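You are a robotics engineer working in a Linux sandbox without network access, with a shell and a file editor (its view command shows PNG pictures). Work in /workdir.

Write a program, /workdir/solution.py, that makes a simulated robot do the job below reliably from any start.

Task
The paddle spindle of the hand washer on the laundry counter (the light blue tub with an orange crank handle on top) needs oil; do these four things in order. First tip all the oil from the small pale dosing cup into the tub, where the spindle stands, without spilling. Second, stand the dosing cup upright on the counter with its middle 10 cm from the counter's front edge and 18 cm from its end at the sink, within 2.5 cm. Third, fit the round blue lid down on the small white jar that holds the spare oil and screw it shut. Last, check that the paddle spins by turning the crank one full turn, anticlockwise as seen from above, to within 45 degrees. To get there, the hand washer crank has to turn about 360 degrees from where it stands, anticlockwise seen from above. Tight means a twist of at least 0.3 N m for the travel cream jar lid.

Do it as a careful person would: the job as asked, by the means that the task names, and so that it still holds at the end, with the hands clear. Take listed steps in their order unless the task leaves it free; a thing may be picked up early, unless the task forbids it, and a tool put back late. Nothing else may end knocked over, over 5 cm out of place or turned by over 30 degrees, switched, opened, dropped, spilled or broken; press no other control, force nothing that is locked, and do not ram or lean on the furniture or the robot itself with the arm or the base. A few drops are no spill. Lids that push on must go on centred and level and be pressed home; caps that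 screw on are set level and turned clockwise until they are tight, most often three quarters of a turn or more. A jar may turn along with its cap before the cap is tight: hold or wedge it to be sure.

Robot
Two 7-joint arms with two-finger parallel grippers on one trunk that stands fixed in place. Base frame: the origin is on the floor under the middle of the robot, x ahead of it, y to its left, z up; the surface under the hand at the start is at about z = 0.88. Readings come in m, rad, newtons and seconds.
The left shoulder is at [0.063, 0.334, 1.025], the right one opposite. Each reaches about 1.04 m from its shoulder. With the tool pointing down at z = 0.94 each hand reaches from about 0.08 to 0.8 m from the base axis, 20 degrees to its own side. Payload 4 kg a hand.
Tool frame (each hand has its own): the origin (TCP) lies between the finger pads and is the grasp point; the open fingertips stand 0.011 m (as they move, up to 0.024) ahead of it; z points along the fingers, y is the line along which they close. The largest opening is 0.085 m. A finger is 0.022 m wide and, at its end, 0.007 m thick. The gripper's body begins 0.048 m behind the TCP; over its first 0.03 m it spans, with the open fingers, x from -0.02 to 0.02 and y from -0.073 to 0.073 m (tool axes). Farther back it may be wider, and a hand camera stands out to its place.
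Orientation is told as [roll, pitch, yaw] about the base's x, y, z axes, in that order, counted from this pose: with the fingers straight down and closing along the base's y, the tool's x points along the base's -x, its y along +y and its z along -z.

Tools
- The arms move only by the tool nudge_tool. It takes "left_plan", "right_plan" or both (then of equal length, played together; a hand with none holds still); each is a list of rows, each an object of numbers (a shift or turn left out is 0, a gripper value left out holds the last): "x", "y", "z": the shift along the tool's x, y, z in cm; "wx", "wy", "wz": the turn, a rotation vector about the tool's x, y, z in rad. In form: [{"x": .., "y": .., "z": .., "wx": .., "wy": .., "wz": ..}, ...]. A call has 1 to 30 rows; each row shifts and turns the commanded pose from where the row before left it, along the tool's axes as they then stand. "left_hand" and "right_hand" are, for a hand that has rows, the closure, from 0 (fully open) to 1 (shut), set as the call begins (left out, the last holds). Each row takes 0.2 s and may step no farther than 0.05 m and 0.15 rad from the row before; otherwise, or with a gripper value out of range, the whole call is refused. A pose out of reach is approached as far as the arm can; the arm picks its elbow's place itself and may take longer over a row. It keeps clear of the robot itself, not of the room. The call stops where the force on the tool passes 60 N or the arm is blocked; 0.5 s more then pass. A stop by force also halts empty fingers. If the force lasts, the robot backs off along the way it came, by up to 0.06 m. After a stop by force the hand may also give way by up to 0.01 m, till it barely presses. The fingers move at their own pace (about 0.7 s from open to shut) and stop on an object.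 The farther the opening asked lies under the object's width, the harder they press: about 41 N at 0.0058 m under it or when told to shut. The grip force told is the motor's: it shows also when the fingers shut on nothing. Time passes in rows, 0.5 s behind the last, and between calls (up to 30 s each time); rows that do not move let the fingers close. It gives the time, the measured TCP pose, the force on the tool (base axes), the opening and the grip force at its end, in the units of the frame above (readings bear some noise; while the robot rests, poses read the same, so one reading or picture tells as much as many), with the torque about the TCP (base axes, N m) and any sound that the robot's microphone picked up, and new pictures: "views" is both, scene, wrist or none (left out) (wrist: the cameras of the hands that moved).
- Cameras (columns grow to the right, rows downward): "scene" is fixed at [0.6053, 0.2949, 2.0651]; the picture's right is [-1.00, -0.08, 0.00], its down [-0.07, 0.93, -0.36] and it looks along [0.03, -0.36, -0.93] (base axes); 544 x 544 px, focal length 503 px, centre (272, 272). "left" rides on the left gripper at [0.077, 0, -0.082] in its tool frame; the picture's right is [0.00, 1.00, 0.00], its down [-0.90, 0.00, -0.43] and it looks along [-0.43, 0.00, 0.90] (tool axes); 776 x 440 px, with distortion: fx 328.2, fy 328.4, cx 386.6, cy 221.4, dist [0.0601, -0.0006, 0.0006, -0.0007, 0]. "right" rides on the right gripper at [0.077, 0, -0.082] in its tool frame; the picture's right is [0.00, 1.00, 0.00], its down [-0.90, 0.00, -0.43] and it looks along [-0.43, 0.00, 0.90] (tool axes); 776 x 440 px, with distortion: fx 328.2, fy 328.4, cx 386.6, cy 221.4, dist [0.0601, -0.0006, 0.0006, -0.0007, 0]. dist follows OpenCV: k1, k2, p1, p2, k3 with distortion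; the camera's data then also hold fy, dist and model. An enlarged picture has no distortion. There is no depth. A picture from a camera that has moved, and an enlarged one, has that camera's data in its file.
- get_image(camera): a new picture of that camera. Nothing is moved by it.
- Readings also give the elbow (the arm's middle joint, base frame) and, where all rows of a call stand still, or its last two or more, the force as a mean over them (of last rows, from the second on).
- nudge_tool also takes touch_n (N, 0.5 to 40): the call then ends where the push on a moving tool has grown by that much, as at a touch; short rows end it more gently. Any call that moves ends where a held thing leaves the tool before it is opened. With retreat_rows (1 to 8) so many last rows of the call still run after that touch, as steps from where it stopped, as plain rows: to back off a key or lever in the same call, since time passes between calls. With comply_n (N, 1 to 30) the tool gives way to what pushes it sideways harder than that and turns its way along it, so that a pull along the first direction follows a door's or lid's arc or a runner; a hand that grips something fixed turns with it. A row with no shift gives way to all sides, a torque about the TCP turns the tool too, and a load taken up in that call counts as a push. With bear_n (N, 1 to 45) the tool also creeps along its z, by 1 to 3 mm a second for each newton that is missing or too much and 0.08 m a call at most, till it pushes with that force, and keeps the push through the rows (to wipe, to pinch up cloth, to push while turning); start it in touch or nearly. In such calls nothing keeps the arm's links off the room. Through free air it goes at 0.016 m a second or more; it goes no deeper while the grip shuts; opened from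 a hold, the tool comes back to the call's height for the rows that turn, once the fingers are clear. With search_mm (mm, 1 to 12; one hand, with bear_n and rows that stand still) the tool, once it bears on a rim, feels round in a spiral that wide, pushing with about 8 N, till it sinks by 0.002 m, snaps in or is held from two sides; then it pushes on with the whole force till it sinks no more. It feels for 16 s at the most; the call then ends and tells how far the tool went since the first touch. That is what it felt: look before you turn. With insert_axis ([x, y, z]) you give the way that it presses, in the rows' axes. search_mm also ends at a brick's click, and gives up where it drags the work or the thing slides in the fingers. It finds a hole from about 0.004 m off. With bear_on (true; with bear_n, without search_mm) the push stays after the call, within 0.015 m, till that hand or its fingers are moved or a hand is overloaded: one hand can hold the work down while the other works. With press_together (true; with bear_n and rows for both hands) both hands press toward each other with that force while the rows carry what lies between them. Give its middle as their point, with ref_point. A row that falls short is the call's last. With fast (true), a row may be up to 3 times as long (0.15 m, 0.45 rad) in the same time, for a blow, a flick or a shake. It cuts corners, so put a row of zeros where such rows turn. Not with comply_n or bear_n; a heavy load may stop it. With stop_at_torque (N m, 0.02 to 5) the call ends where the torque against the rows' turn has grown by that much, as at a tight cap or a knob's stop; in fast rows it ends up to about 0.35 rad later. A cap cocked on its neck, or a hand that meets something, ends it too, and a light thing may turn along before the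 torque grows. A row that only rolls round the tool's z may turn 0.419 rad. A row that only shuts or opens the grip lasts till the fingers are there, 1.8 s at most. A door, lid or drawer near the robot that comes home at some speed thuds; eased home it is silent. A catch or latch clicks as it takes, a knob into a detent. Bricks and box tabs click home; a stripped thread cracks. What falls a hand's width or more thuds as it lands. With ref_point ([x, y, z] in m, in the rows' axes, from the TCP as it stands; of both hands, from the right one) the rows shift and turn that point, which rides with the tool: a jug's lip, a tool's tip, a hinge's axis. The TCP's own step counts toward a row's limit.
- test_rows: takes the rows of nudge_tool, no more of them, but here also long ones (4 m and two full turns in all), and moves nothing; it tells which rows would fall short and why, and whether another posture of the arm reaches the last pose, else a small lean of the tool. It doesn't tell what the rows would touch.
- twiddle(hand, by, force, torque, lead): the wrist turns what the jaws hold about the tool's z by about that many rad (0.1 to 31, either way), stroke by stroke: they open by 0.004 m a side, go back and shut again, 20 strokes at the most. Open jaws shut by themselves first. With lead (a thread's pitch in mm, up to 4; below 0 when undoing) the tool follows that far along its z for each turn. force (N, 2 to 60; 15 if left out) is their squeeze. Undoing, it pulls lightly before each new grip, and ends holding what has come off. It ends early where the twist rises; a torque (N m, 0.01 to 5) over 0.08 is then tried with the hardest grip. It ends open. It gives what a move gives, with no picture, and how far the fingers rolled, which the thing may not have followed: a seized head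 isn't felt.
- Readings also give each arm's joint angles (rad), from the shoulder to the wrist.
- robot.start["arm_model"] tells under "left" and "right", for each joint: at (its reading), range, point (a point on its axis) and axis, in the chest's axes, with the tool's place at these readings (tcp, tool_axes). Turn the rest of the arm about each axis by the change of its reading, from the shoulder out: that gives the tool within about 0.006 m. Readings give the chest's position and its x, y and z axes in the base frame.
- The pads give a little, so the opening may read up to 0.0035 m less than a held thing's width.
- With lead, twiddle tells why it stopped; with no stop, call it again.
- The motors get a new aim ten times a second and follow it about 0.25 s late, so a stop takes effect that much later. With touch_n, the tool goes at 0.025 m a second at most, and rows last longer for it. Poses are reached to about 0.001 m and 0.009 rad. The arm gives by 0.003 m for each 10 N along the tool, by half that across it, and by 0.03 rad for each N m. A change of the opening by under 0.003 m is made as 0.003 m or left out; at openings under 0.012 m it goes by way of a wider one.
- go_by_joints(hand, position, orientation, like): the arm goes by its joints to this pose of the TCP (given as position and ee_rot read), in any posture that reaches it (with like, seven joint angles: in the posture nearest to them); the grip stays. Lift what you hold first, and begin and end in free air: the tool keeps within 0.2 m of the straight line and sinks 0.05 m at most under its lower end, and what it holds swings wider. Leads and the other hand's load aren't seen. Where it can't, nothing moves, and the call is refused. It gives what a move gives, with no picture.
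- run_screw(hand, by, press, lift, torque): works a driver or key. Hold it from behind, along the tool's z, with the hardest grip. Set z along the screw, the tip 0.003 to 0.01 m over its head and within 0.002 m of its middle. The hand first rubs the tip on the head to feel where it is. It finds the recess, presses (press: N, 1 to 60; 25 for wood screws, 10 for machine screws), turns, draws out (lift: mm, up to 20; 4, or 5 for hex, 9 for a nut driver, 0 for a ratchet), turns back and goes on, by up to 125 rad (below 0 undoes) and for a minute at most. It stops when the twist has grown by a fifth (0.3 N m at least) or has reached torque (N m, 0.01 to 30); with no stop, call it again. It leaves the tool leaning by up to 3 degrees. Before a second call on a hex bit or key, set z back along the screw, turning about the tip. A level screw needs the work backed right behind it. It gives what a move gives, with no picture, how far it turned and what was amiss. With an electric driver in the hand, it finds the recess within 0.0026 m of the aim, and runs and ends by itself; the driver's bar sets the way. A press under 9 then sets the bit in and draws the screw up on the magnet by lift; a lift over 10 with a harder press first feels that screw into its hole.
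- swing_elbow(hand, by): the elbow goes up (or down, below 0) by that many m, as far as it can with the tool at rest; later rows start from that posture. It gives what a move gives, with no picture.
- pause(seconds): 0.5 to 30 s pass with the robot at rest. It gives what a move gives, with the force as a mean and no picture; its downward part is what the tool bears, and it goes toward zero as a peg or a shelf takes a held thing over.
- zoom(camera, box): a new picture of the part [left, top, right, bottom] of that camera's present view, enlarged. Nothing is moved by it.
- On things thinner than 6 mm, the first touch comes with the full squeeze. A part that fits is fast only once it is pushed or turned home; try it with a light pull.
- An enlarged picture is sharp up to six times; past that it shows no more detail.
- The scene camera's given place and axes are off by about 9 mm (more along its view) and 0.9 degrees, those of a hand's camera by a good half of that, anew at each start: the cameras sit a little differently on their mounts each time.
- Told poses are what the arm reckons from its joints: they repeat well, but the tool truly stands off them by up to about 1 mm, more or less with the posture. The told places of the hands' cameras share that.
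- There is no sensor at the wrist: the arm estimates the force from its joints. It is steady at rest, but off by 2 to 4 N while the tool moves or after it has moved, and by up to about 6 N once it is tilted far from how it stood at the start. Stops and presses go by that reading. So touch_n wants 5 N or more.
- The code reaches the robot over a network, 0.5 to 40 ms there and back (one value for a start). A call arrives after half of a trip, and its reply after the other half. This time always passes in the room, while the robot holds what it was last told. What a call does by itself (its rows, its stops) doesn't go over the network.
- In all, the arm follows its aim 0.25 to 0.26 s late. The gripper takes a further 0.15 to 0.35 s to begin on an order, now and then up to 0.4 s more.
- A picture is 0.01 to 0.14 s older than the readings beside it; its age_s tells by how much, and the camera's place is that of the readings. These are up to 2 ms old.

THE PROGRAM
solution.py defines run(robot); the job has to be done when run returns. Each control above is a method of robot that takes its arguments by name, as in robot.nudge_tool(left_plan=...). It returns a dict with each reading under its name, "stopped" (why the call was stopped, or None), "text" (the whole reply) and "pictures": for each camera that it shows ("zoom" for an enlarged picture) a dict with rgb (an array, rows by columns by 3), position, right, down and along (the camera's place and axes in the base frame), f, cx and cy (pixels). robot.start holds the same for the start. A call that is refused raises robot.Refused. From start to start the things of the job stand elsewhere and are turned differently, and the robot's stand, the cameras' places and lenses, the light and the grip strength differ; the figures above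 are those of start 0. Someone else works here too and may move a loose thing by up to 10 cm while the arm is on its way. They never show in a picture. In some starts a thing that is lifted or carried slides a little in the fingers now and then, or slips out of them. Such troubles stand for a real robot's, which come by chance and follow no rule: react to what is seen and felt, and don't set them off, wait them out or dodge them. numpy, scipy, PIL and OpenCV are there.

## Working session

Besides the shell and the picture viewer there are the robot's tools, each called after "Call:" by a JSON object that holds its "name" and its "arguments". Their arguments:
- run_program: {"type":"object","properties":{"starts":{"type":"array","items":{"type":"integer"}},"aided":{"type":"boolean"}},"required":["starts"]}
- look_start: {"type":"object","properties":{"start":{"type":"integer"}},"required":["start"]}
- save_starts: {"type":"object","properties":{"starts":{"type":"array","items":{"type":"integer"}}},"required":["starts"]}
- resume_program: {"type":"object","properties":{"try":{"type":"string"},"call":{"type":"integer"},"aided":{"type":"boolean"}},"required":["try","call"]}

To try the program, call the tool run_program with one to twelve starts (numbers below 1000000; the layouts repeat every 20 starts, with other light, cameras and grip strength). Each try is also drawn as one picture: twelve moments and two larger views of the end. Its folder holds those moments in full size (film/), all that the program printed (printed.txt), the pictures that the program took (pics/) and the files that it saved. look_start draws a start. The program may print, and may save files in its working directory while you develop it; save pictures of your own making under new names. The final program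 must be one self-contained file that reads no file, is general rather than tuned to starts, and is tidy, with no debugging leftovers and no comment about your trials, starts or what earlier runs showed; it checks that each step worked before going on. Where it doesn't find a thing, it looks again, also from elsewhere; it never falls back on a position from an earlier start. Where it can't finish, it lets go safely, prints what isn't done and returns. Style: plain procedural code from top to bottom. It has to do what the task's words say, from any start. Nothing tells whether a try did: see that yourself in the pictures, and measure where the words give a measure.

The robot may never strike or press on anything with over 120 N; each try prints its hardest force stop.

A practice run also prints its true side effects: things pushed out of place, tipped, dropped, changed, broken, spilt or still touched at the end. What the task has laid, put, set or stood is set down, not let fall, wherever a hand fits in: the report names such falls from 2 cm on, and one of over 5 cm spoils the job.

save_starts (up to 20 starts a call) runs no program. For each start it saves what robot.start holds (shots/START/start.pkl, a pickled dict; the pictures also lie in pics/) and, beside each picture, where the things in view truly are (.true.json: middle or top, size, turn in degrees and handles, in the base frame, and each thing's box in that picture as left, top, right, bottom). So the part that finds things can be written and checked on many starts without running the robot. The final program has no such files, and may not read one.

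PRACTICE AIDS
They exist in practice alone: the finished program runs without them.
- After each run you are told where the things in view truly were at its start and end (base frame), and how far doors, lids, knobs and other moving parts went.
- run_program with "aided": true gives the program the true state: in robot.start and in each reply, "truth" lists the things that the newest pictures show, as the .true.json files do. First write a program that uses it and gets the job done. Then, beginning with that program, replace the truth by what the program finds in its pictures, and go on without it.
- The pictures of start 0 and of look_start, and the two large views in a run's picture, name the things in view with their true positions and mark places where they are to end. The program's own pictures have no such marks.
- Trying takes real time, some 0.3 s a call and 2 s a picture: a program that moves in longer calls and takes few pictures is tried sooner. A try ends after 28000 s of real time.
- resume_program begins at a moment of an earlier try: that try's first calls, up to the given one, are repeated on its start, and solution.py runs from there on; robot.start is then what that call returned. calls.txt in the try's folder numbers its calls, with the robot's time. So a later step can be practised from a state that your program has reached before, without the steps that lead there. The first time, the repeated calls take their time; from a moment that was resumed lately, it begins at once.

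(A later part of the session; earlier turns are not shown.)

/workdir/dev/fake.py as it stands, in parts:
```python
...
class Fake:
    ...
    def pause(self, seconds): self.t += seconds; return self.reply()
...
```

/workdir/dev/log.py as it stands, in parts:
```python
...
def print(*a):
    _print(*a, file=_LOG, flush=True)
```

Call:
{"name": "run_program", "arguments": {"starts": [240,241,242,243,244,245,246,247,248,249]}}

```text
start 240: the program ran to its end; ended at 273 s after 118 calls; force stops 0; side effects: none; picture: runs/086_start240/film.png
truly, at the start (base frame, m): dosing cup middle [0.375, -0.196, 0.908], turned -148.0 degrees; hand washer middle [0.714, -0.296, 0.98], turned 69.0 degrees; laundry counter top [0.478, 0.33, 0.88], turned -90.0 degrees; travel cream jar middle [0.38, 0.288, 0.903], turned 10.0 degrees; hand washer crank middle [0.739, -0.306, 1.028], turned to -0.0 degrees (shut 0.0, open 360.0); blue sock middle [0.478, 0.035, 0.883], its own corners [[0.528, 0.111, 0.883], [0.469, 0.134, 0.883], [0.4, -0.032, 0.883], [0.456, -0.079, 0.883]], 100% lying open; scouring sponge middle [0.45, -0.37, 0.896]
truly, at the end (base frame, m): dosing cup middle [0.431, -0.237, 0.908], turned -146.0 degrees; hand washer middle [0.714, -0.295, 0.98], turned 70.0 degrees; laundry counter top [0.478, 0.33, 0.88], turned -90.0 degrees; hand washer crank middle [0.739, -0.305, 1.028], turned to 358.6 degrees (shut 0.0, open 360.0); green flannel middle [0.487, 0.503, 0.883], its own corners [[0.625, 0.361, 0.886], [0.631, 0.62, 0.888], [0.367, 0.634, 0.883], [0.359, 0.374, 0.883]], 100% lying open; travel cream jar lid middle [0.382, 0.287, 0.924], turned -166.0 degrees; red sock middle [0.586, 0.254, 0.883], its own corners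 [[0.607, 0.342, 0.883], [0.544, 0.344, 0.883], [0.536, 0.164, 0.883], [0.605, 0.139, 0.883]], 100% lying open; canvas shoe middle [0.75, 0.43, 0.943], turned 98.0 degrees; mould remover spray trigger middle [0.917, -0.05, 1.105], turned to -0.0 degrees (shut 0.0, open 20.0); washing powder tub middle [0.44, 0.78, 0.924], turned -90.0 degrees
truly, parts that move: hand washer crank turns from 0 (shut) to 360 (open) degrees: -0 at the start, -0.8 to 358.6 on the way, 358.6 at the end; tap spout turns from 0 (shut) to 60 (open) degrees: 0 at the start, 0 to 0 on the way, 0 at the end; right laundry counter door turns from 0 (shut) to 100 (open) degrees: 0 at the start, 0 to 0 on the way, 0 at the end; top middle laundry counter drawer slides from 0 (shut) to 380 (open) mm: 0 at the start, 0 to 0 on the way, 0 at the end; mould remover spray trigger turns from 0 (shut) to 20 (open) degrees: -0 at the start, -0 to -0 on the way, -0 at the end; hot tap turns from 0 (shut) to 85 (open) degrees: 0 at the start, 0 to 0 on the way, 0 at the end
Done: pour the oil into the tub.
Done: stand the cup at its place.
Done: screw the lid on the jar.
Done: turn the crank once.

start 241: the program ran to its end; ended at 300 s after 121 calls; force stops 0; side effects: none; picture: runs/086_start241/film.png
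truly, at the start (base frame, m): dosing cup middle [0.399, -0.189, 0.908], turned -79.0 degrees; hand washer middle [0.618, -0.17, 0.98], turned -90.0 degrees; laundry counter top [0.378, 0.38, 0.88], turned -90.0 degrees; travel cream jar middle [0.269, 0.353, 0.903], turned 125.0 degrees; hand washer crank middle [0.591, -0.17, 1.028], turned to -0.0 degrees (shut 0.0, open 360.0); blue sock middle [0.378, 0.085, 0.883], its own corners [[0.427, 0.161, 0.883], [0.369, 0.184, 0.883], [0.3, 0.018, 0.883], [0.356, -0.029, 0.883]], 100% lying open; scouring sponge middle [0.35, -0.32, 0.896]; travel cream jar lid middle [0.53, 0.06, 0.886], turned 90.0 degrees; red sock middle [0.486, 0.304, 0.883], its own corners [[0.507, 0.392, 0.883], [0.444, 0.394, 0.883], [0.436, 0.215, 0.883], [0.505, 0.189, 0.883]], 100% lying open; laundry soap bar middle [0.61, 0.17, 0.893], turned 90.0 degrees
truly, at the end (base frame, m): dosing cup middle [0.329, -0.188, 0.908], turned -144.0 degrees; hand washer middle [0.616, -0.174, 0.98], turned -87.0 degrees; laundry counter top [0.378, 0.38, 0.88], turned -90.0 degrees; travel cream jar middle [0.271, 0.349, 0.903], turned 89.0 degrees; hand washer crank middle [0.589, -0.173, 1.028], turned to 352.2 degrees (shut 0.0, open 360.0); canvas shoe middle [0.65, 0.48, 0.943], turned 98.0 degrees; red sock middle [0.486, 0.304, 0.883], its own corners [[0.507, 0.392, 0.883], [0.444, 0.394, 0.883], [0.436, 0.215, 0.883], [0.505, 0.189, 0.883]], 100% lying open; green flannel middle [0.387, 0.553, 0.883], its own corners [[0.524, 0.411, 0.886], [0.531, 0.671, 0.888], [0.267, 0.685, 0.883], [0.259, 0.425, 0.883]], 100% lying open; travel cream jar lid middle [0.271, 0.349, 0.924], turned 178.0 degrees; laundry soap bar middle [0.61, 0.17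, 0.893], turned 90.0 degrees; mould remover spray trigger middle [0.817, 0.0, 1.105], turned to -0.0 degrees (shut 0.0, open 20.0); scrubbing brush middle [0.73, 0.167, 0.922], turned 95.0 degrees; mould remover spray middle [0.78, 0.0, 1.015], turned -180.0 degrees
truly, parts that move: hand washer crank turns from 0 (shut) to 360 (open) degrees: -0 at the start, -0 to 352.2 on the way, 352.2 at the end; mould remover spray trigger turns from 0 (shut) to 20 (open) degrees: -0 at the start, -0 to -0 on the way, -0 at the end; tap spout turns from 0 (shut) to 60 (open) degrees: 0 at the start, 0 to 0 on the way, 0 at the end
Done: pour the oil into the tub.
Done: stand the cup at its place.
Done: screw the lid on the jar.
Done: turn the crank once.

start 242: the program ran to its end; ended at 137 s after 59 calls; force stops 0; side effects: dose cup tipped; dose cup was dropped, not set down; picture: runs/086_start242/film.png
truly, at the start (base frame, m): dosing cup middle [0.27, 0.146, 0.908], turned -26.0 degrees; hand washer middle [0.609, -0.236, 0.98], turned -80.0 degrees; laundry counter top [0.378, 0.38, 0.88], turned -90.0 degrees; travel cream jar middle [0.286, 0.26, 0.903], turned -67.0 degrees; hand washer crank middle [0.583, -0.241, 1.028], turned to -0.0 degrees (shut 0.0, open 360.0); blue sock middle [0.378, 0.085, 0.883], its own corners [[0.427, 0.161, 0.883], [0.369, 0.184, 0.883], [0.3, 0.018, 0.883], [0.356, -0.029, 0.883]], 100% lying open; scouring sponge middle [0.35, -0.32, 0.896]; travel cream jar lid middle [0.53, 0.06, 0.886], turned 90.0 degrees; red sock middle [0.486, 0.304, 0.883], its own corners [[0.507, 0.392, 0.883], [0.444, 0.394, 0.883], [0.436, 0.215, 0.883], [0.505, 0.189, 0.883]], 100% lying open; laundry soap bar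 middle [0.61, 0.17, 0.893], turned 90.0 degrees
truly, at the end (base frame, m): dosing cup middle [0.435, -0.324, 0.905], turned 0.0 degrees; hand washer middle [0.609, -0.236, 0.98], turned -80.0 degrees; laundry counter top [0.378, 0.38, 0.88], turned -90.0 degrees; travel cream jar middle [0.286, 0.26, 0.903], turned -67.0 degrees; hand washer crank middle [0.583, -0.241, 1.028], turned to -0.0 degrees (shut 0.0, open 360.0); tap spout middle [0.704, -0.7, 1.13], turned to 0.0 degrees (shut 0.0, open 60.0); red sock middle [0.486, 0.304, 0.883], its own corners [[0.507, 0.392, 0.883], [0.444, 0.394, 0.883], [0.436, 0.215, 0.883], [0.505, 0.189, 0.883]], 100% lying open; green flannel middle [0.387, 0.553, 0.883], its own corners [[0.524, 0.411, 0.886], [0.531, 0.671, 0.888], [0.267, 0.685, 0.883], [0.259, 0.425, 0.883]], 100% lying open; blue sock middle [0.378, 0.085, 0.883], its own corners [[0.427, 0.161, 0.883], [0.369, 0.184, 0.883], [0.3, 0.018, 0.883], [0.356, -0.029, 0.883]], 100% lying open; scouring sponge middle [0.35, -0.32, 0.896]
truly, parts that move: hand washer crank turns from 0 (shut) to 360 (open) degrees: -0 at the start, -0 to -0 on the way, -0 at the end; mould remover spray trigger turns from 0 (shut) to 20 (open) degrees: -0 at the start, -0 to -0 on the way, -0 at the end; tap spout turns from 0 (shut) to 60 (open) degrees: 0 at the start, 0 to 0 on the way, 0 at the end; top middle laundry counter drawer slides from 0 (shut) to 380 (open) mm: 0 at the start, 0 to 0 on the way, 0 at the end; window sash turns from 0 (shut) to 80 (open) degrees: 0 at the start, 0 to 0 on the way, 0 at the end
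Done: pour the oil into the tub.
Once more: the cup slipped out of the fingers.
Stopped: the cup isn't to be seen. Not done: stand the cup at its place; screw the lid on the jar; turn the crank once.

start 243: the program ran to its end; ended at 280 s after 118 calls; force stops 0; side effects: none; picture: runs/086_start243/film.png
truly, at the start (base frame, m): dosing cup middle [0.309, -0.059, 0.908], turned 78.0 degrees; hand washer middle [0.635, -0.228, 0.98], turned 83.0 degrees; laundry counter top [0.428, 0.38, 0.88], turned -90.0 degrees; travel cream jar middle [0.352, 0.262, 0.903], turned -123.0 degrees; hand washer crank middle [0.662, -0.231, 1.028], turned to -0.0 degrees (shut 0.0, open 360.0); blue sock middle [0.428, 0.085, 0.883], its own corners [[0.478, 0.161, 0.883], [0.419, 0.184, 0.883], [0.35, 0.018, 0.883], [0.406, -0.029, 0.883]], 100% lying open; scouring sponge middle [0.4, -0.32, 0.896]; travel cream jar lid middle [0.58, 0.06, 0.886], turned 90.0 degrees
truly, at the end (base frame, m): dosing cup middle [0.379, -0.19, 0.908], turned 92.0 degrees; hand washer middle [0.632, -0.23, 0.98], turned 85.0 degrees; laundry counter top [0.428, 0.38, 0.88], turned -90.0 degrees; travel cream jar middle [0.354, 0.262, 0.903], turned -138.0 degrees; hand washer crank middle [0.658, -0.232, 1.028], turned to 359.6 degrees (shut 0.0, open 360.0); red sock middle [0.536, 0.304, 0.883], its own corners [[0.557, 0.392, 0.883], [0.494, 0.394, 0.883], [0.486, 0.214, 0.883], [0.555, 0.189, 0.883]], 100% lying open; green flannel middle [0.437, 0.553, 0.883], its own corners [[0.575, 0.411, 0.886], [0.581, 0.67, 0.888], [0.317, 0.684, 0.883], [0.309, 0.424, 0.883]], 100% lying open; travel cream jar lid middle [0.354, 0.262, 0.924], turned 178.0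 degrees; canvas shoe middle [0.7, 0.48, 0.943], turned 98.0 degrees; laundry soap bar middle [0.66, 0.17, 0.893], turned 90.0 degrees; blue sock middle [0.428, 0.085, 0.883], its own corners [[0.478, 0.161, 0.883], [0.419, 0.184, 0.883], [0.35, 0.018, 0.883], [0.406, -0.029, 0.883]], 100% lying open; scouring sponge middle [0.4, -0.32, 0.896]
truly, parts that move: hand washer crank turns from 0 (shut) to 360 (open) degrees: -0 at the start, -0.9 to 359.6 on the way, 359.6 at the end; tap spout turns from 0 (shut) to 60 (open) degrees: 0 at the start, 0 to 0 on the way, 0 at the end; right laundry counter door turns from 0 (shut) to 100 (open) degrees: 0 at the start, 0 to 0 on the way, 0 at the end; hot tap turns from 0 (shut) to 85 (open) degrees: 0 at the start, 0 to 0 on the way, 0 at the end
Done: pour the oil into the tub.
Done: stand the cup at its place.
Done: screw the lid on the jar.
Done: turn the crank once.

start 244: the program ran to its end; ended at 292 s after 122 calls; force stops 0; side effects: none; picture: runs/086_start244/film.png
truly, at the start (base frame, m): dosing cup middle [0.42, 0.136, 0.908], turned -113.0 degrees; hand washer middle [0.683, -0.243, 0.98], turned -180.0 degrees; laundry counter top [0.478, 0.38, 0.88], turned -90.0 degrees; travel cream jar middle [0.39, 0.346, 0.903], turned 146.0 degrees; hand washer crank middle [0.683, -0.216, 1.028], turned to -0.0 degrees (shut 0.0, open 360.0); blue sock middle [0.478, 0.085, 0.883], its own corners [[0.528, 0.161, 0.883], [0.469, 0.184, 0.883], [0.4, 0.018, 0.883], [0.456, -0.029, 0.883]], 100% lying open; scouring sponge middle [0.45, -0.32, 0.896]
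truly, at the end (base frame, m): dosing cup middle [0.429, -0.187, 0.908], turned -114.0 degrees; hand washer middle [0.681, -0.242, 0.98], turned -179.0 degrees; laundry counter top [0.478, 0.38, 0.88], turned -90.0 degrees; hand washer crank middle [0.681, -0.216, 1.028], turned to 358.7 degrees (shut 0.0, open 360.0); travel cream jar lid middle [0.392, 0.345, 0.924], turned -170.0 degrees; green flannel middle [0.487, 0.553, 0.883], its own corners [[0.625, 0.411, 0.886], [0.631, 0.67, 0.888], [0.367, 0.684, 0.883], [0.359, 0.424, 0.883]], 100% lying open; red sock middle [0.586, 0.304, 0.883], its own corners [[0.607, 0.392, 0.883], [0.544, 0.394, 0.883], [0.536, 0.214, 0.883], [0.605, 0.189, 0.883]], 100% lying open; canvas shoe middle [0.75, 0.48, 0.943], turned 98.0 degrees; laundry soap bar middle [0.71, 0.17, 0.893], turned 90.0 degrees; blue sock middle [0.478, 0.085, 0.883], its own corners [[0.528, 0.161, 0.883], [0.469, 0.184, 0.883], [0.4, 0.018, 0.883], [0.456, -0.029, 0.883]], 100% lying open; scouring sponge middle [0.45, -0.32, 0.896]
truly, parts that move: hand washer crank turns from 0 (shut) to 360 (open) degrees: -0 at the start, -0 to 358.8 on the way, 358.7 at the end; tap spout turns from 0 (shut) to 60 (open) degrees: 0 at the start, 0 to 0 on the way, 0 at the end; top middle laundry counter drawer slides from 0 (shut) to 380 (open) mm: 0 at the start, 0 to 0 on the way, 0 at the end; mould remover spray trigger turns from 0 (shut) to 20 (open) degrees: -0 at the start, -0 to -0 on the way, -0 at the end; hot tap turns from 0 (shut) to 85 (open) degrees: 0 at the start, 0 to 0 on the way, 0 at the end
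Done: pour the oil into the tub.
Done: stand the cup at its place.
Done: screw the lid on the jar.
Done: turn the crank once.

start 245: the program ran to its end; ended at 315 s after 139 calls; force stops 0; side effects: none; picture: runs/086_start245/film.png
truly, at the start (base frame, m): dosing cup middle [0.446, -0.186, 0.908], turned 148.0 degrees; hand washer middle [0.681, -0.194, 0.98], turned -7.0 degrees; laundry counter top [0.428, 0.38, 0.88], turned -90.0 degrees; travel cream jar middle [0.329, 0.25, 0.903], turned 108.0 degrees; hand washer crank middle [0.678, -0.221, 1.028], turned to 0.0 degrees (shut 0.0, open 360.0); blue sock middle [0.428, 0.085, 0.883], its own corners [[0.478, 0.161, 0.883], [0.419, 0.184, 0.883], [0.35, 0.018, 0.883], [0.406, -0.029, 0.883]], 100% lying open; scouring sponge middle [0.4, -0.32, 0.896]; travel cream jar lid middle [0.58, 0.06, 0.886], turned 90.0 degrees
truly, at the end (base frame, m): dosing cup middle [0.381, -0.189, 0.908], turned 138.0 degrees; hand washer middle [0.681, -0.192, 0.98], turned -7.0 degrees; laundry counter top [0.428, 0.38, 0.88], turned -90.0 degrees; travel cream jar middle [0.332, 0.25, 0.903], turned 102.0 degrees; hand washer crank middle [0.678, -0.218, 1.028], turned to 360.2 degrees (shut 0.0, open 360.0); red sock middle [0.536, 0.304, 0.883], its own corners [[0.557, 0.392, 0.883], [0.494, 0.394, 0.883], [0.486, 0.214, 0.883], [0.555, 0.189, 0.883]], 100% lying open; green flannel middle [0.437, 0.553, 0.883], its own corners [[0.575, 0.411, 0.886], [0.581, 0.67, 0.888], [0.317, 0.684, 0.883], [0.309, 0.424, 0.883]], 100% lying open; canvas shoe middle [0.7, 0.48, 0.943], turned 98.0 degrees; travel cream jar lid middle [0.332, 0.25, 0.924], turned -167.0 degrees; mould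 remover spray trigger middle [0.867, 0.0, 1.105], turned to -0.0 degrees (shut 0.0, open 20.0); laundry soap bar middle [0.66, 0.17, 0.893], turned 90.0 degrees; blue sock middle [0.428, 0.085, 0.883], its own corners [[0.478, 0.161, 0.883], [0.419, 0.184, 0.883], [0.35, 0.018, 0.883], [0.406, -0.029, 0.883]], 100% lying open; mould remover spray middle [0.83, 0.0, 1.015], turned -180.0 degrees
truly, parts that move: hand washer crank turns from 0 (shut) to 360 (open) degrees: 0 at the start, 0 to 360.3 on the way, 360.2 at the end; tap spout turns from 0 (shut) to 60 (open) degrees: 0 at the start, 0 to 0 on the way, 0 at the end; mould remover spray trigger turns from 0 (shut) to 20 (open) degrees: -0 at the start, -0 to -0 on the way, -0 at the end
Done: pour the oil into the tub.
Done: stand the cup at its place.
Done: screw the lid on the jar.
Done: turn the crank once.

start 246: the program ran to its end; ended at 289 s after 118 calls; force stops 0; side effects: none; picture: runs/086_start246/film.png
truly, at the start (base frame, m): dosing cup middle [0.368, -0.151, 0.908], turned -80.0 degrees; hand washer middle [0.705, -0.257, 0.98], turned -180.0 degrees; laundry counter top [0.478, 0.38, 0.88], turned -90.0 degrees; travel cream jar middle [0.353, 0.098, 0.903], turned 85.0 degrees; hand washer crank middle [0.705, -0.23, 1.028], turned to -0.0 degrees (shut 0.0, open 360.0); blue sock middle [0.478, 0.085, 0.883], its own corners [[0.528, 0.161, 0.883], [0.469, 0.184, 0.883], [0.4, 0.018, 0.883], [0.456, -0.029, 0.883]], 100% lying open; scouring sponge middle [0.45, -0.32, 0.896]
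truly, at the end (base frame, m): dosing cup middle [0.429, -0.189, 0.908], turned -73.0 degrees; hand washer middle [0.704, -0.258, 0.98], turned -179.0 degrees; laundry counter top [0.478, 0.38, 0.88], turned -90.0 degrees; travel cream jar middle [0.353, 0.095, 0.903], turned 62.0 degrees; hand washer crank middle [0.703, -0.232, 1.028], turned to 361.0 degrees (shut 0.0, open 360.0); green flannel middle [0.487, 0.553, 0.883], its own corners [[0.625, 0.411, 0.886], [0.631, 0.67, 0.888], [0.367, 0.684, 0.883], [0.359, 0.424, 0.883]], 100% lying open; red sock middle [0.586, 0.304, 0.883], its own corners [[0.607, 0.392, 0.883], [0.544, 0.394, 0.883], [0.536, 0.214, 0.883], [0.605, 0.189, 0.883]], 100% lying open; canvas shoe middle [0.75, 0.48, 0.943], turned 98.0 degrees; laundry soap bar middle [0.71, 0.17, 0.893], turned 90.0 degrees; travel cream jar lid middle [0.353, 0.095, 0.924], turned 152.0 degrees; mould remover spray trigger middle [0.917, 0.0, 1.105], turned to -0.0 degrees (shut 0.0, open 20.0); blue sock middle [0.478, 0.085, 0.883], its own corners [[0.528, 0.161, 0.883], [0.469, 0.184, 0.883], [0.4, 0.018, 0.883], [0.456, -0.029, 0.883]], 100% lying open; scouring sponge middle [0.45, -0.32, 0.896]
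truly, parts that move: hand washer crank turns from 0 (shut) to 360 (open) degrees: -0 at the start, -0.1 to 361 on the way, 361 at the end; tap spout turns from 0 (shut) to 60 (open) degrees: 0 at the start, 0 to 0 on the way, 0 at the end; right laundry counter door turns from 0 (shut) to 100 (open) degrees: 0 at the start, 0 to 0 on the way, 0 at the end; mould remover spray trigger turns from 0 (shut) to 20 (open) degrees: -0 at the start, -0 to -0 on the way, -0 at the end; hot tap turns from 0 (shut) to 85 (open) degrees: 0 at the start, 0 to 0 on the way, 0 at the end
Done: pour the oil into the tub.
Done: stand the cup at its place.
Done: screw the lid on the jar.
Done: turn the crank once.

start 247: the program ran to its end; ended at 288 s after 118 calls; force stops 0; side effects: none; picture: runs/086_start247/film.png
truly, at the start (base frame, m): dosing cup middle [0.491, -0.119, 0.908], turned 177.0 degrees; hand washer middle [0.72, -0.253, 0.98], turned -14.0 degrees; laundry counter top [0.428, 0.38, 0.88], turned -90.0 degrees; travel cream jar middle [0.378, 0.352, 0.903], turned -77.0 degrees; hand washer crank middle [0.713, -0.278, 1.028], turned to -0.0 degrees (shut 0.0, open 360.0); blue sock middle [0.428, 0.085, 0.883], its own corners [[0.478, 0.161, 0.883], [0.419, 0.184, 0.883], [0.35, 0.018, 0.883], [0.406, -0.029, 0.883]], 100% lying open; scouring sponge middle [0.4, -0.32, 0.896]; travel cream jar lid middle [0.58, 0.06, 0.886], turned 90.0 degrees
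truly, at the end (base frame, m): dosing cup middle [0.381, -0.189, 0.908], turned 165.0 degrees; hand washer middle [0.722, -0.255, 0.98], turned -12.0 degrees; laundry counter top [0.428, 0.38, 0.88], turned -90.0 degrees; travel cream jar middle [0.381, 0.352, 0.903], turned -93.0 degrees; hand washer crank middle [0.716, -0.281, 1.028], turned to 357.1 degrees (shut 0.0, open 360.0); travel cream jar lid middle [0.381, 0.352, 0.924], turned -165.0 degrees; red sock middle [0.536, 0.304, 0.883], its own corners [[0.557, 0.392, 0.883], [0.494, 0.394, 0.883], [0.486, 0.214, 0.883], [0.555, 0.189, 0.883]], 100% lying open; green flannel middle [0.437, 0.553, 0.883], its own corners [[0.575, 0.411, 0.886], [0.581, 0.67, 0.888], [0.317, 0.684, 0.883], [0.309, 0.424, 0.883]], 100% lying open; canvas shoe middle [0.7, 0.48, 0.943], turned 98.0 degrees; laundry soap bar middle [0.66, 0.17, 0.893], turned 90.0 degrees; mould remover spray trigger middle [0.867, 0.0, 1.105], turned to -0.0 degrees (shut 0.0, open 20.0); blue sock middle [0.428, 0.085, 0.883], its own corners [[0.478, 0.161, 0.883], [0.419, 0.184, 0.883], [0.35, 0.018, 0.883], [0.406, -0.029, 0.883]], 100% lying open
truly, parts that move: hand washer crank turns from 0 (shut) to 360 (open) degrees: -0 at the start, -0 to 357.1 on the way, 357.1 at the end; tap spout turns from 0 (shut) to 60 (open) degrees: 0 at the start, 0 to 0 on the way, 0 at the end; mould remover spray trigger turns from 0 (shut) to 20 (open) degrees: -0 at the start, -0 to -0 on the way, -0 at the end; hot tap turns from 0 (shut) to 85 (open) degrees: 0 at the start, 0 to 0 on the way, 0 at the end
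Done: pour the oil into the tub.
Done: stand the cup at its place.
Done: screw the lid on the jar.
Done: turn the crank once.

start 248: the program ran to its end; ended at 333 s after 141 calls; force stops 0; side effects: none; picture: runs/086_start248/film.png
truly, at the start (base frame, m): dosing cup middle [0.498, 0.119, 0.911], turned 109.0 degrees; hand washer middle [0.655, -0.18, 0.98], turned -29.0 degrees; laundry counter top [0.428, 0.43, 0.88], turned -90.0 degrees; travel cream jar middle [0.423, 0.375, 0.903], turned -86.0 degrees; hand washer crank middle [0.642, -0.203, 1.028], turned to 0.0 degrees (shut 0.0, open 360.0); blue sock middle [0.429, 0.136, 0.883], its own corners [[0.477, 0.21, 0.883], [0.419, 0.235, 0.883], [0.354, 0.065, 0.883], [0.414, 0.022, 0.883]], 100% lying open; scouring sponge middle [0.4, -0.27, 0.896]; travel cream jar lid middle [0.58, 0.11, 0.886], turned 90.0 degrees
truly, at the end (base frame, m): dosing cup middle [0.379, -0.141, 0.908], turned 131.0 degrees; hand washer middle [0.654, -0.179, 0.98], turned -28.0 degrees; laundry counter top [0.428, 0.43, 0.88], turned -90.0 degrees; travel cream jar middle [0.426, 0.374, 0.903], turned -98.0 degrees; hand washer crank middle [0.642, -0.203, 1.028], turned to 359.8 degrees (shut 0.0, open 360.0); travel cream jar lid middle [0.426, 0.374, 0.924], turned -162.0 degrees; red sock middle [0.536, 0.354, 0.883], its own corners [[0.557, 0.442, 0.883], [0.494, 0.444, 0.883], [0.486, 0.264, 0.883], [0.555, 0.239, 0.883]], 100% lying open; canvas shoe middle [0.7, 0.53, 0.943], turned 98.0 degrees; green flannel middle [0.437, 0.603, 0.883], its own corners [[0.575, 0.461, 0.886], [0.581, 0.72, 0.888], [0.317, 0.734, 0.883], [0.309, 0.474, 0.883]], 100% lying open; laundry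 soap bar middle [0.66, 0.22, 0.893], turned 90.0 degrees; blue sock middle [0.438, 0.133, 0.883], its own corners [[0.484, 0.206, 0.883], [0.426, 0.231, 0.883], [0.365, 0.063, 0.883], [0.425, 0.02, 0.883]], 100% lying open; scrubbing brush middle [0.78, 0.217, 0.922], turned 95.0 degrees; scouring sponge middle [0.4, -0.27, 0.896]
truly, parts that move: hand washer crank turns from 0 (shut) to 360 (open) degrees: 0 at the start, 0 to 359.8 on the way, 359.8 at the end; tap spout turns from 0 (shut) to 60 (open) degrees: 0 at the start, 0 to 0 on the way, 0 at the end; top middle laundry counter drawer slides from 0 (shut) to 380 (open) mm: 0 at the start, 0 to 0 on the way, 0 at the end; mould remover spray trigger turns from 0 (shut) to 20 (open) degrees: -0 at the start, -0 to -0 on the way, -0 at the end
Done: pour the oil into the tub.
Done: stand the cup at its place.
Done: screw the lid on the jar.
Done: turn the crank once.

start 249: the program ran to its end; ended at 333 s after 141 calls; force stops 0; side effects: none; picture: runs/086_start249/film.png
truly, at the start (base frame, m): dosing cup middle [0.502, 0.068, 0.911], turned -159.0 degrees; hand washer middle [0.636, -0.259, 0.98], turned 92.0 degrees; laundry counter top [0.428, 0.38, 0.88], turned -90.0 degrees; travel cream jar middle [0.392, 0.233, 0.903], turned 114.0 degrees; hand washer crank middle [0.663, -0.258, 1.028], turned to -0.0 degrees (shut 0.0, open 360.0); scouring sponge middle [0.4, -0.32, 0.896]; blue sock middle [0.429, 0.085, 0.883], its own corners [[0.478, 0.159, 0.883], [0.42, 0.182, 0.883], [0.352, 0.019, 0.883], [0.409, -0.028, 0.883]], 100% lying open
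truly, at the end (base frame, m): dosing cup middle [0.379, -0.189, 0.908], turned -136.0 degrees; hand washer middle [0.634, -0.26, 0.98], turned 92.0 degrees; laundry counter top [0.428, 0.38, 0.88], turned -90.0 degrees; travel cream jar middle [0.394, 0.232, 0.903], turned 107.0 degrees; hand washer crank middle [0.66, -0.259, 1.028], turned to 360.7 degrees (shut 0.0, open 360.0); red sock middle [0.536, 0.304, 0.883], its own corners [[0.557, 0.392, 0.883], [0.494, 0.394, 0.883], [0.486, 0.215, 0.883], [0.555, 0.189, 0.883]], 100% lying open; green flannel middle [0.437, 0.553, 0.883], its own corners [[0.574, 0.411, 0.886], [0.581, 0.671, 0.888], [0.317, 0.685, 0.883], [0.309, 0.425, 0.883]], 100% lying open; travel cream jar lid middle [0.394, 0.232, 0.924], turned -176.0 degrees; canvas shoe middle [0.7, 0.48, 0.943], turned 98.0 degrees; laundry soap bar middle [0.66, 0.17, 0.893], turned 90.0 degrees; scouring sponge middle [0.4, -0.32, 0.896]; blue sock middle [0.439, 0.08, 0.883], its own corners [[0.481, 0.156, 0.883], [0.422, 0.178, 0.883], [0.369, 0.007, 0.883], [0.431, -0.034, 0.883]], 100% lying open; mould remover spray trigger middle [0.867, 0.0, 1.105], turned to -0.0 degrees (shut 0.0, open 20.0)
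truly, parts that move: hand washer crank turns from 0 (shut) to 360 (open) degrees: -0 at the start, -0 to 360.7 on the way, 360.7 at the end; tap spout turns from 0 (shut) to 60 (open) degrees: 0 at the start, 0 to 0 on the way, 0 at the end; hot tap turns from 0 (shut) to 85 (open) degrees: 0 at the start, 0 to 0 on the way, 0 at the end; mould remover spray trigger turns from 0 (shut) to 20 (open) degrees: -0 at the start, -0 to -0 on the way, -0 at the end
Done: pour the oil into the tub.
Done: stand the cup at its place.
Done: screw the lid on the jar.
Done: turn the crank once.
```

View /workdir/runs/086_start242/film.png

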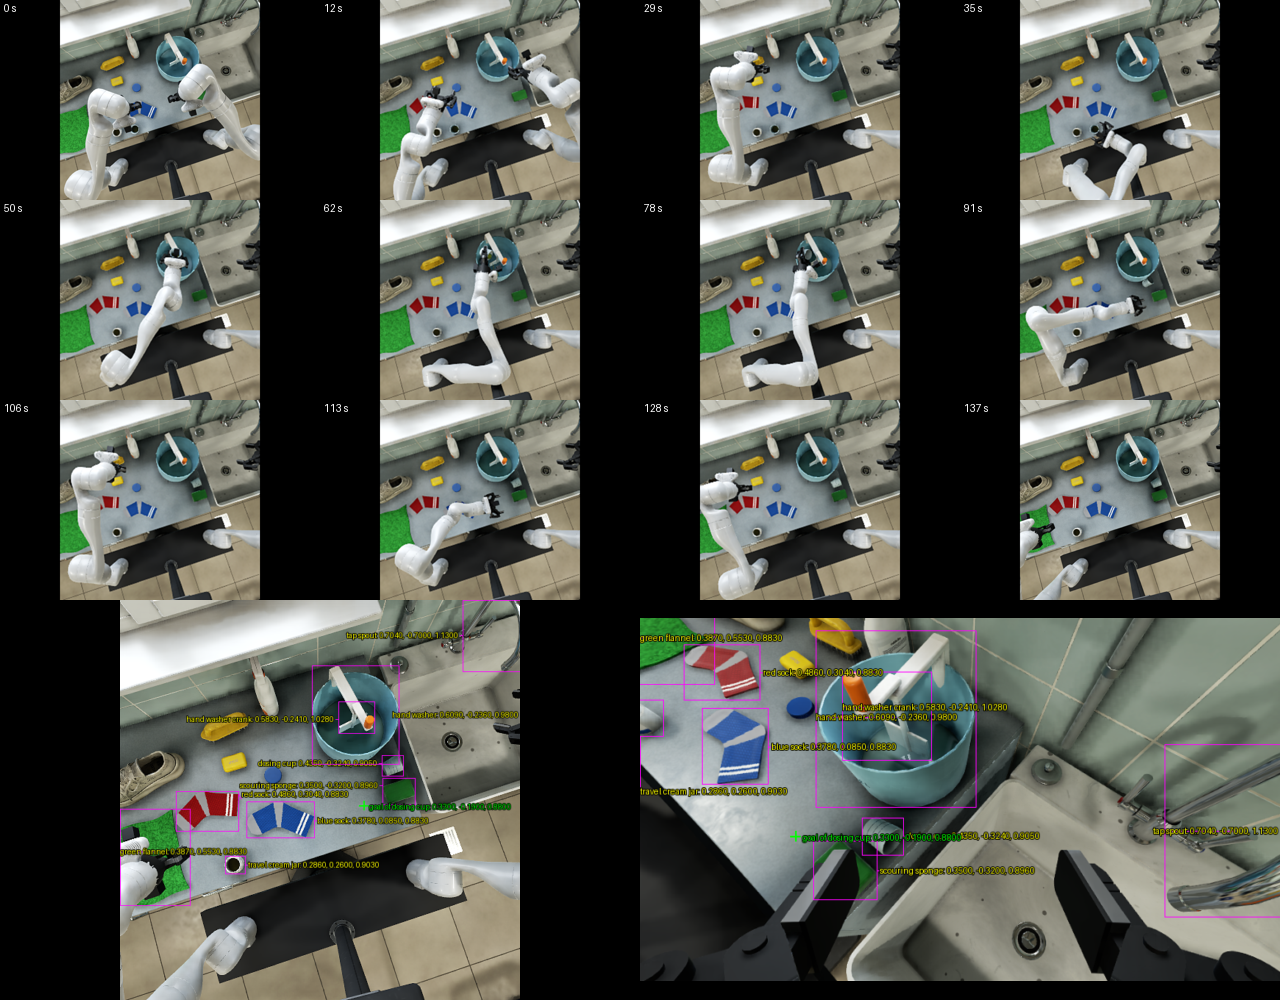

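```bash
cd /workdir; cat runs/086_start242/calls.txt | sed -n 20,60p | tr '\n' ';'; echo; ls runs/086_start242/pics | grep png | tr '\n' ' '; echo; grep -l "Once more" runs/*/printed.txt | while read f; do echo "$f: $(grep -h 'Once more\|Stopped' $f | tr '\n' ' ' | cut -c1-150)"; done
```

```text
20 37.8 s nudge_tool;21 40.7 s nudge_tool;22 41.4 s nudge_tool;23 43.5 s nudge_tool;24 50.2 s nudge_tool;25 50.9 s nudge_tool;26 51.6 s nudge_tool;27 52.4 s swing_elbow;28 54.9 s nudge_tool;29 55.6 s nudge_tool;30 62.2 s nudge_tool;31 66.7 s nudge_tool;32 71.2 s pause;33 77.7 s nudge_tool;34 82.4 s nudge_tool;35 84.8 s nudge_tool;36 85.5 s nudge_tool;37 91.5 s nudge_tool;38 96.2 s nudge_tool;39 100.6 s go_by_joints;40 106.0 s go_by_joints;41 107.5 s nudge_tool;42 111.0 s nudge_tool;43 113.2 s swing_elbow;44 113.9 s nudge_tool;45 114.7 s nudge_tool;46 118.3 s nudge_tool;47 119.0 s nudge_tool;48 121.5 s nudge_tool;49 122.2 s nudge_tool;50 124.7 s nudge_tool;51 125.5 s nudge_tool;52 128.3 s nudge_tool;53 129.0 s nudge_tool;54 131.5 s nudge_tool;55 132.2 s nudge_tool;56 133.6 s nudge_tool;57 134.9 s nudge_tool;58 135.6 s nudge_tool;59 137.0 s nudge_tool;
000_left.png 000_right.png 000_scene.png 002_left.png 002_right.png 005_left.png 005_right.png 007_left.png 007_right.png 010_left.png 010_right.png 012_left.png 012_right.png 022_right.png 023_left.png 028_left.png 032_right.png 036_right.png 048_left.png 060_right.png 061_left.png 063_left.png 066_left.png 068_left.png 071_left.png 073_left.png 
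runs/055_start107/printed.txt: Once more: the lid slipped out of the fingers. 
runs/077_start232/printed.txt: Once more: the lid slipped out of the fingers. 
runs/077_start236/printed.txt: Once more: the lid slipped out of the fingers. 
runs/077_start237/printed.txt: Once more: the cup slipped out of the fingers. Stopped: the cup isn't to be seen. Not done: stand the cup at its place; screw the lid on the jar; turn
runs/083_start258/printed.txt: Once more: the cup slipped out of the fingers. 
runs/086_start242/printed.txt: Once more: the cup slipped out of the fingers. Stopped: the cup isn't to be seen. Not done: stand the cup at its place; screw the lid on the jar; turn
```

```bash
cd /workdir; cat dev/exp_slip.py; for s in 079 080 081 082; do echo == $s; cat runs/${s}_start237/printed.txt | cut -c1-200 | tail -22; done
```

```text
def run(robot):
    NOW.update(robot.start)
    view = view_of("left")
    MOUNT["left"] = np.r_[(view["position"] - view["tcp"]) @ view["axes"], 0, 0, 0]
    PLACE.update(cup=np.array([0.469, -0.09, 0.935]), jar=np.array([0.293, 0.273, 0.927]), lid=np.array([0.53, 0.06, 0.892]),
                 tub=np.array([0.686, -0.176, 1.04]), crank=181.0, bridge=1.0, corner=np.array([0.23, -0.37, 0]), inward=0.0)
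    HELD["cup"] = 55
    place = np.array([0.33, -0.19, 0])
    heading, _ = free_grip("left", at(place, 0.91), (55,), 0, 0.33, obstacles())
    R = aim(heading, 55, 0)
    try:
        travel(robot, "left", at(place, 0.93), R, lowest=0.98, step=STEP)
        print("carried", NOW["left_width"], NOW["left_finger_force"])
        print(move(robot, {"left": [(at(place, 0.894), R)]}, step=0.002, touch_n=5), NOW["left_position"], NOW["left_width"])
        release(robot, 0.085)
        rise(robot, "left", 0.08)
    except Slipped as slip:
        print(slip, NOW["left_position"], NOW["stopped"])
    robot.pause(seconds=2)
    robot.get_image(camera="scene")
== 079
[[0.625, -0.131, 1.2], [0.625, -0.131, 1.2], [0.602, -0.138, 1.196], [0.579, -0.146, 1.193], [0.555, -0.152, 1.19], [0.532, -0.159, 1.187], [0.507, -0.165, 1.183], [0.483, -0.17, 1.18], [0.458, -0.175
time: 94.4
left_position: [0.3297, -0.1879, 0.9297]
left_ee_rot: [0.004, 0.958, 1.519]
left_ft_force: [-0.6, 0.9, 0.6]
left_moment: [0.17, -0.06, 0.36]
left_width: 0.0452
left_finger_force: 36.5
left_joint angles: [0.297, 0.686, -0.653, 2.018, -1.862, 0.339, 2.698]
left_elbow: [0.3139, 0.2589, 1.3531]
right_position: [0.4491, -0.5006, 1.2493]
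right_ee_rot: [-0.005, 0.874, -2.454]
right_ft_force: [2.0, 1.7, -1.5]
right_moment: [-0.22, 0.12, -0.16]
right_width: 0.0853
right_finger_force: 0.0
right_joint angles: [1.239, -0.75, 1.234, 1.408, 0.093, 1.332, 0.846]
right_elbow: [-0.023, -0.6, 1.3369]
left joints allow a turn about the tool's z of: [0.524, -6.283]
chest position: [0.0001, 0.0001, 1.0247]
chest axes: [[1.0, 0.0, 0.0], [0.0, 1.0, 0.0], [0.0, 0.0, 1.0]]
== 080
before 0.0531 38.0
after 0.0519 0.0
time: 90.4
left_position: [0.3289, -0.1896, 0.931]
left_ee_rot: [-0.004, 0.961, 1.513]
left_ft_force: [-0.2, 1.4, 0.3]
left_moment: [0.08, -0.08, 0.09]
left_width: 0.0519
left_finger_force: 0.2
left_joint angles: [0.017, 1.009, -1.23, 2.011, -1.049, -0.195, 2.093]
left_elbow: [0.413, 0.3331, 1.254]
right_position: [0.449, -0.5007, 1.2493]
right_ee_rot: [-0.005, 0.874, -2.454]
right_ft_force: [3.2, 1.6, -0.8]
right_moment: [-0.22, 0.17, -0.04]
right_width: 0.0853
right_finger_force: 0.1
right_joint angles: [1.239, -0.75, 1.234, 1.41, 0.093, 1.332, 0.846]
right_elbow: [-0.023, -0.6, 1.3369]
left joints allow a turn about the tool's z of: [3.491, -5.934]
chest position: [0.0001, 0.0001, 1.0247]
chest axes: [[1.0, 0.0, 0.0], [0.0, 1.0, 0.0], [0.0, 0.0, 1.0]]
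== 081
carried 0.0531 37.5
stopped in row 14 (left hand): the force on the tool changed by as much as was asked; the commanded pose now lies on the row's line, as far along as the tool got [0.3295, -0.1903, 0.9098] 0.0536
== 082
carried 0.0531 37.7
stopped in row 14 (left hand): the force on the tool changed by as much as was asked; the commanded pose now lies on the row's line, as far along as the tool got [0.3302, -0.1896, 0.9098] 0.0536
```

```bash
cd /workdir; python3 - <<'E'
from PIL import Image
import glob
fs=['runs/086_start242/pics/023_left.png','runs/086_start242/pics/048_left.png','runs/086_start242/pics/060_right.png','runs/086_start242/pics/061_left.png']
W=Image.new('RGB',(1552,880))
for i,f in enumerate(fs): W.paste(Image.open(f).convert('RGB'),((i%2)*776,(i//2)*440))
W.save('dev/slip242.png')
E
cat runs/083_start258/calls.txt | sed -n 14,60p | tr '\n' ';'
```

```text
14 27.6 s nudge_tool;15 32.1 s nudge_tool;16 32.9 s swing_elbow;17 34.4 s nudge_tool;18 35.1 s nudge_tool;19 36.1 s nudge_tool;20 36.8 s nudge_tool;21 39.5 s nudge_tool;22 40.2 s nudge_tool;23 42.1 s nudge_tool;24 48.4 s nudge_tool;25 49.1 s nudge_tool;26 49.9 s nudge_tool;27 50.7 s swing_elbow;28 52.8 s nudge_tool;29 53.5 s nudge_tool;30 60.1 s nudge_tool;31 64.6 s nudge_tool;32 69.1 s pause;33 75.6 s nudge_tool;34 80.3 s nudge_tool;35 82.5 s nudge_tool;36 83.2 s nudge_tool;37 87.6 s nudge_tool;38 91.4 s nudge_tool;39 93.8 s go_by_joints;40 95.3 s nudge_tool;41 98.8 s nudge_tool;42 100.8 s swing_elbow;43 101.5 s nudge_tool;44 102.2 s nudge_tool;45 103.0 s nudge_tool;46 105.1 s nudge_tool;47 105.9 s swing_elbow;48 106.6 s nudge_tool;49 107.4 s nudge_tool;50 108.5 s nudge_tool;51 109.2 s nudge_tool;52 112.1 s nudge_tool;53 112.8 s nudge_tool;54 114.7 s nudge_tool;55 117.6 s nudge_tool;56 120.6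 s nudge_tool;57 121.9 s nudge_tool;58 123.7 s nudge_tool;59 124.4 s nudge_tool;60 128.0 s nudge_tool;
```

View /workdir/dev/slip242.png

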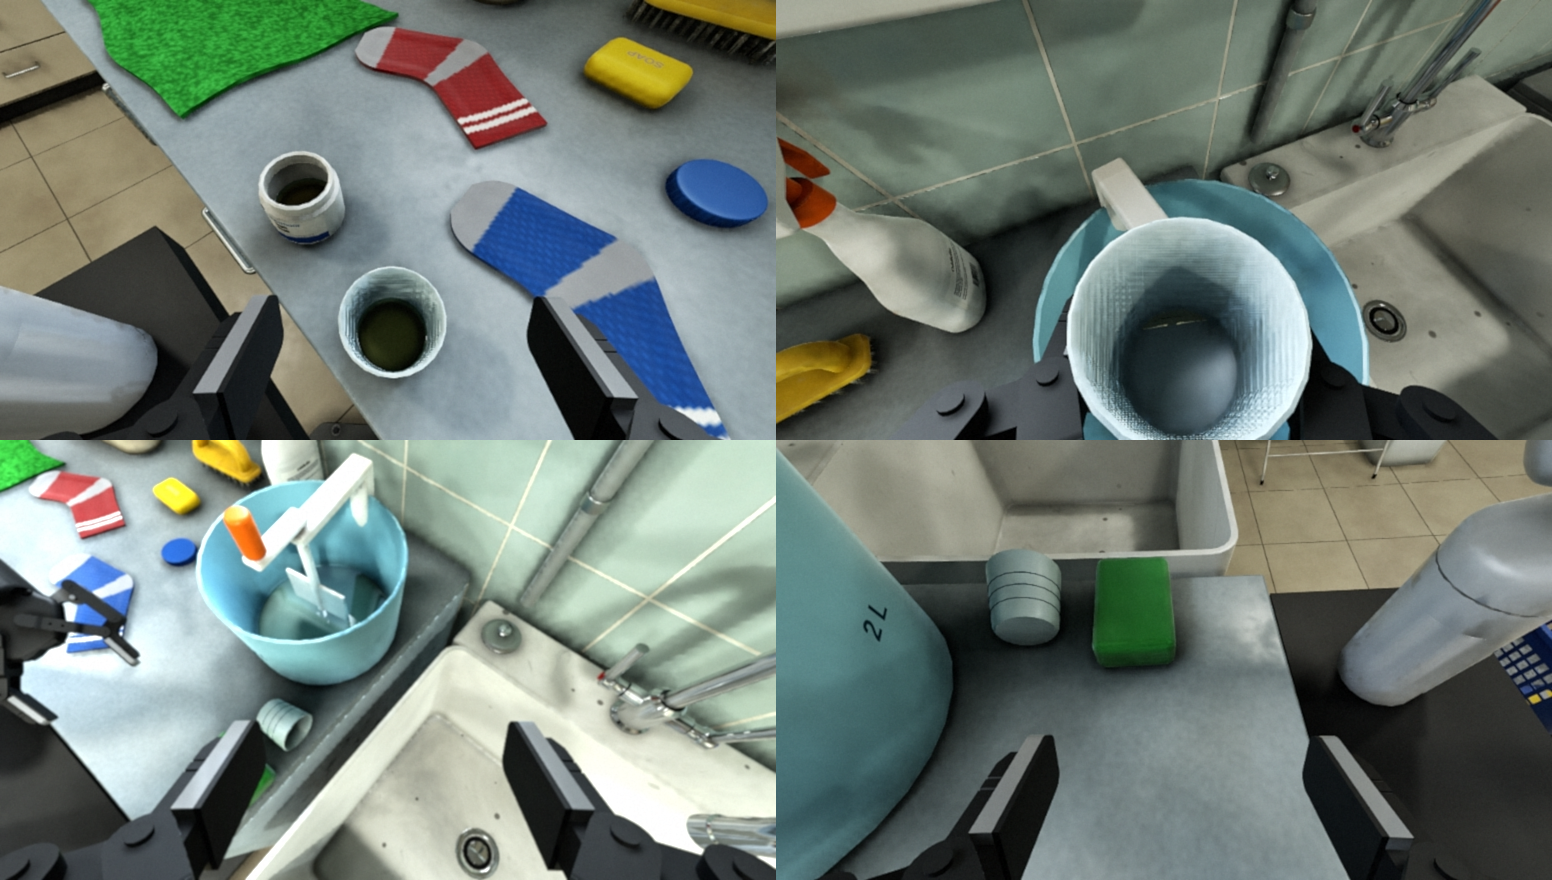

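```bash
cd /workdir; cat > solution.py <<'E'
def run(robot):
    r = robot.start
    print("\n".join(l for l in r["text"].split("\n") if not l.startswith(("right_", "chest"))))
    print("stopped:", r["stopped"])
    for _ in range(3):
        g = robot.get_image(camera="left")
        print(g.get("time"), [(t["centre"], t.get("tilt"), t.get("yaw")) for t in g["truth"] if t["name"] == "dosing cup"])
        g = robot.get_image(camera="scene")
        print(g.get("time"), [(t["centre"], t.get("tilt"), t.get("yaw")) for t in g["truth"] if t["name"] == "dosing cup"])
        robot.pause(seconds=0.5)
E
```

```text
(no output)
```

Call:
{"name": "resume_program", "arguments": {"try": "086_start242", "call": 37, "aided": true}}

```text
start 242: the program ran to its end; ended at 95 s after 9 calls; force stops 0; side effects: dose cup tipped; dose cup was dropped, not set down; picture: runs/087_start242/film.png
truly, at the start (base frame, m): dosing cup middle [0.27, 0.146, 0.908], turned -26.0 degrees; hand washer middle [0.609, -0.236, 0.98], turned -80.0 degrees; laundry counter top [0.378, 0.38, 0.88], turned -90.0 degrees; travel cream jar middle [0.286, 0.26, 0.903], turned -67.0 degrees; hand washer crank middle [0.583, -0.241, 1.028], turned to -0.0 degrees (shut 0.0, open 360.0); blue sock middle [0.378, 0.085, 0.883], its own corners [[0.427, 0.161, 0.883], [0.369, 0.184, 0.883], [0.3, 0.018, 0.883], [0.356, -0.029, 0.883]], 100% lying open; scouring sponge middle [0.35, -0.32, 0.896]; travel cream jar lid middle [0.53, 0.06, 0.886], turned 90.0 degrees; red sock middle [0.486, 0.304, 0.883], its own corners [[0.507, 0.392, 0.883], [0.444, 0.394, 0.883], [0.436, 0.215, 0.883], [0.505, 0.189, 0.883]], 100% lying open; laundry soap bar middle [0.61, 0.17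, 0.893], turned 90.0 degrees
truly, at the end (base frame, m): dosing cup middle [0.435, -0.324, 0.905], turned 0.0 degrees; hand washer middle [0.609, -0.236, 0.98], turned -80.0 degrees; laundry counter top [0.378, 0.38, 0.88], turned -90.0 degrees; travel cream jar middle [0.286, 0.26, 0.903], turned -67.0 degrees; hand washer crank middle [0.583, -0.241, 1.028], turned to -0.0 degrees (shut 0.0, open 360.0); scouring sponge middle [0.35, -0.32, 0.896]; blue sock middle [0.378, 0.085, 0.883], its own corners [[0.427, 0.161, 0.883], [0.369, 0.184, 0.883], [0.3, 0.018, 0.883], [0.356, -0.029, 0.883]], 100% lying open; travel cream jar lid middle [0.53, 0.06, 0.886], turned 90.0 degrees; tap spout middle [0.704, -0.7, 1.13], turned to 0.0 degrees (shut 0.0, open 60.0)
truly, parts that move: hand washer crank turns from 0 (shut) to 360 (open) degrees: -0 at the start, -0 to -0 on the way, -0 at the end; tap spout turns from 0 (shut) to 60 (open) degrees: 0 at the start, 0 to 0 on the way, 0 at the end; top middle laundry counter drawer slides from 0 (shut) to 380 (open) mm: 0 at the start, 0 to 0 on the way, 0 at the end
time: 91.5
left_position: [0.3308, -0.1899, 0.9278]
left_ee_rot: [-0.007, 0.956, 1.513]
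left_ft_force: [1.2, -0.7, -0.1]
left_moment: [-0.03, -0.01, -0.06]
left_width: 0.0356
left_finger_force: 1.6
left_joint angles: [0.079, 0.895, -1.066, 2.007, -0.126, -0.089, 1.105]
left_elbow: [0.385, 0.3131, 1.2921]
left joints allow a turn about the tool's z of: [3.491, -5.76]
stopped in row 26 (left hand): the held thing left the tool; the commanded pose is now the measured one
stopped: stopped in row 26 (left hand): the held thing left the tool; the commanded pose is now the measured one
None [([0.455, -0.268, 0.927], 45, -108.0)]
None [([0.452, -0.273, 0.916], 52, -115.0)]
None [([0.436, -0.324, 0.905], 85, -1.0)]
None [([0.435, -0.324, 0.905], 85, -1.0)]
None [([0.435, -0.324, 0.905], 85, 0.0)]
None [([0.435, -0.324, 0.905], 85, 0.0)]
```

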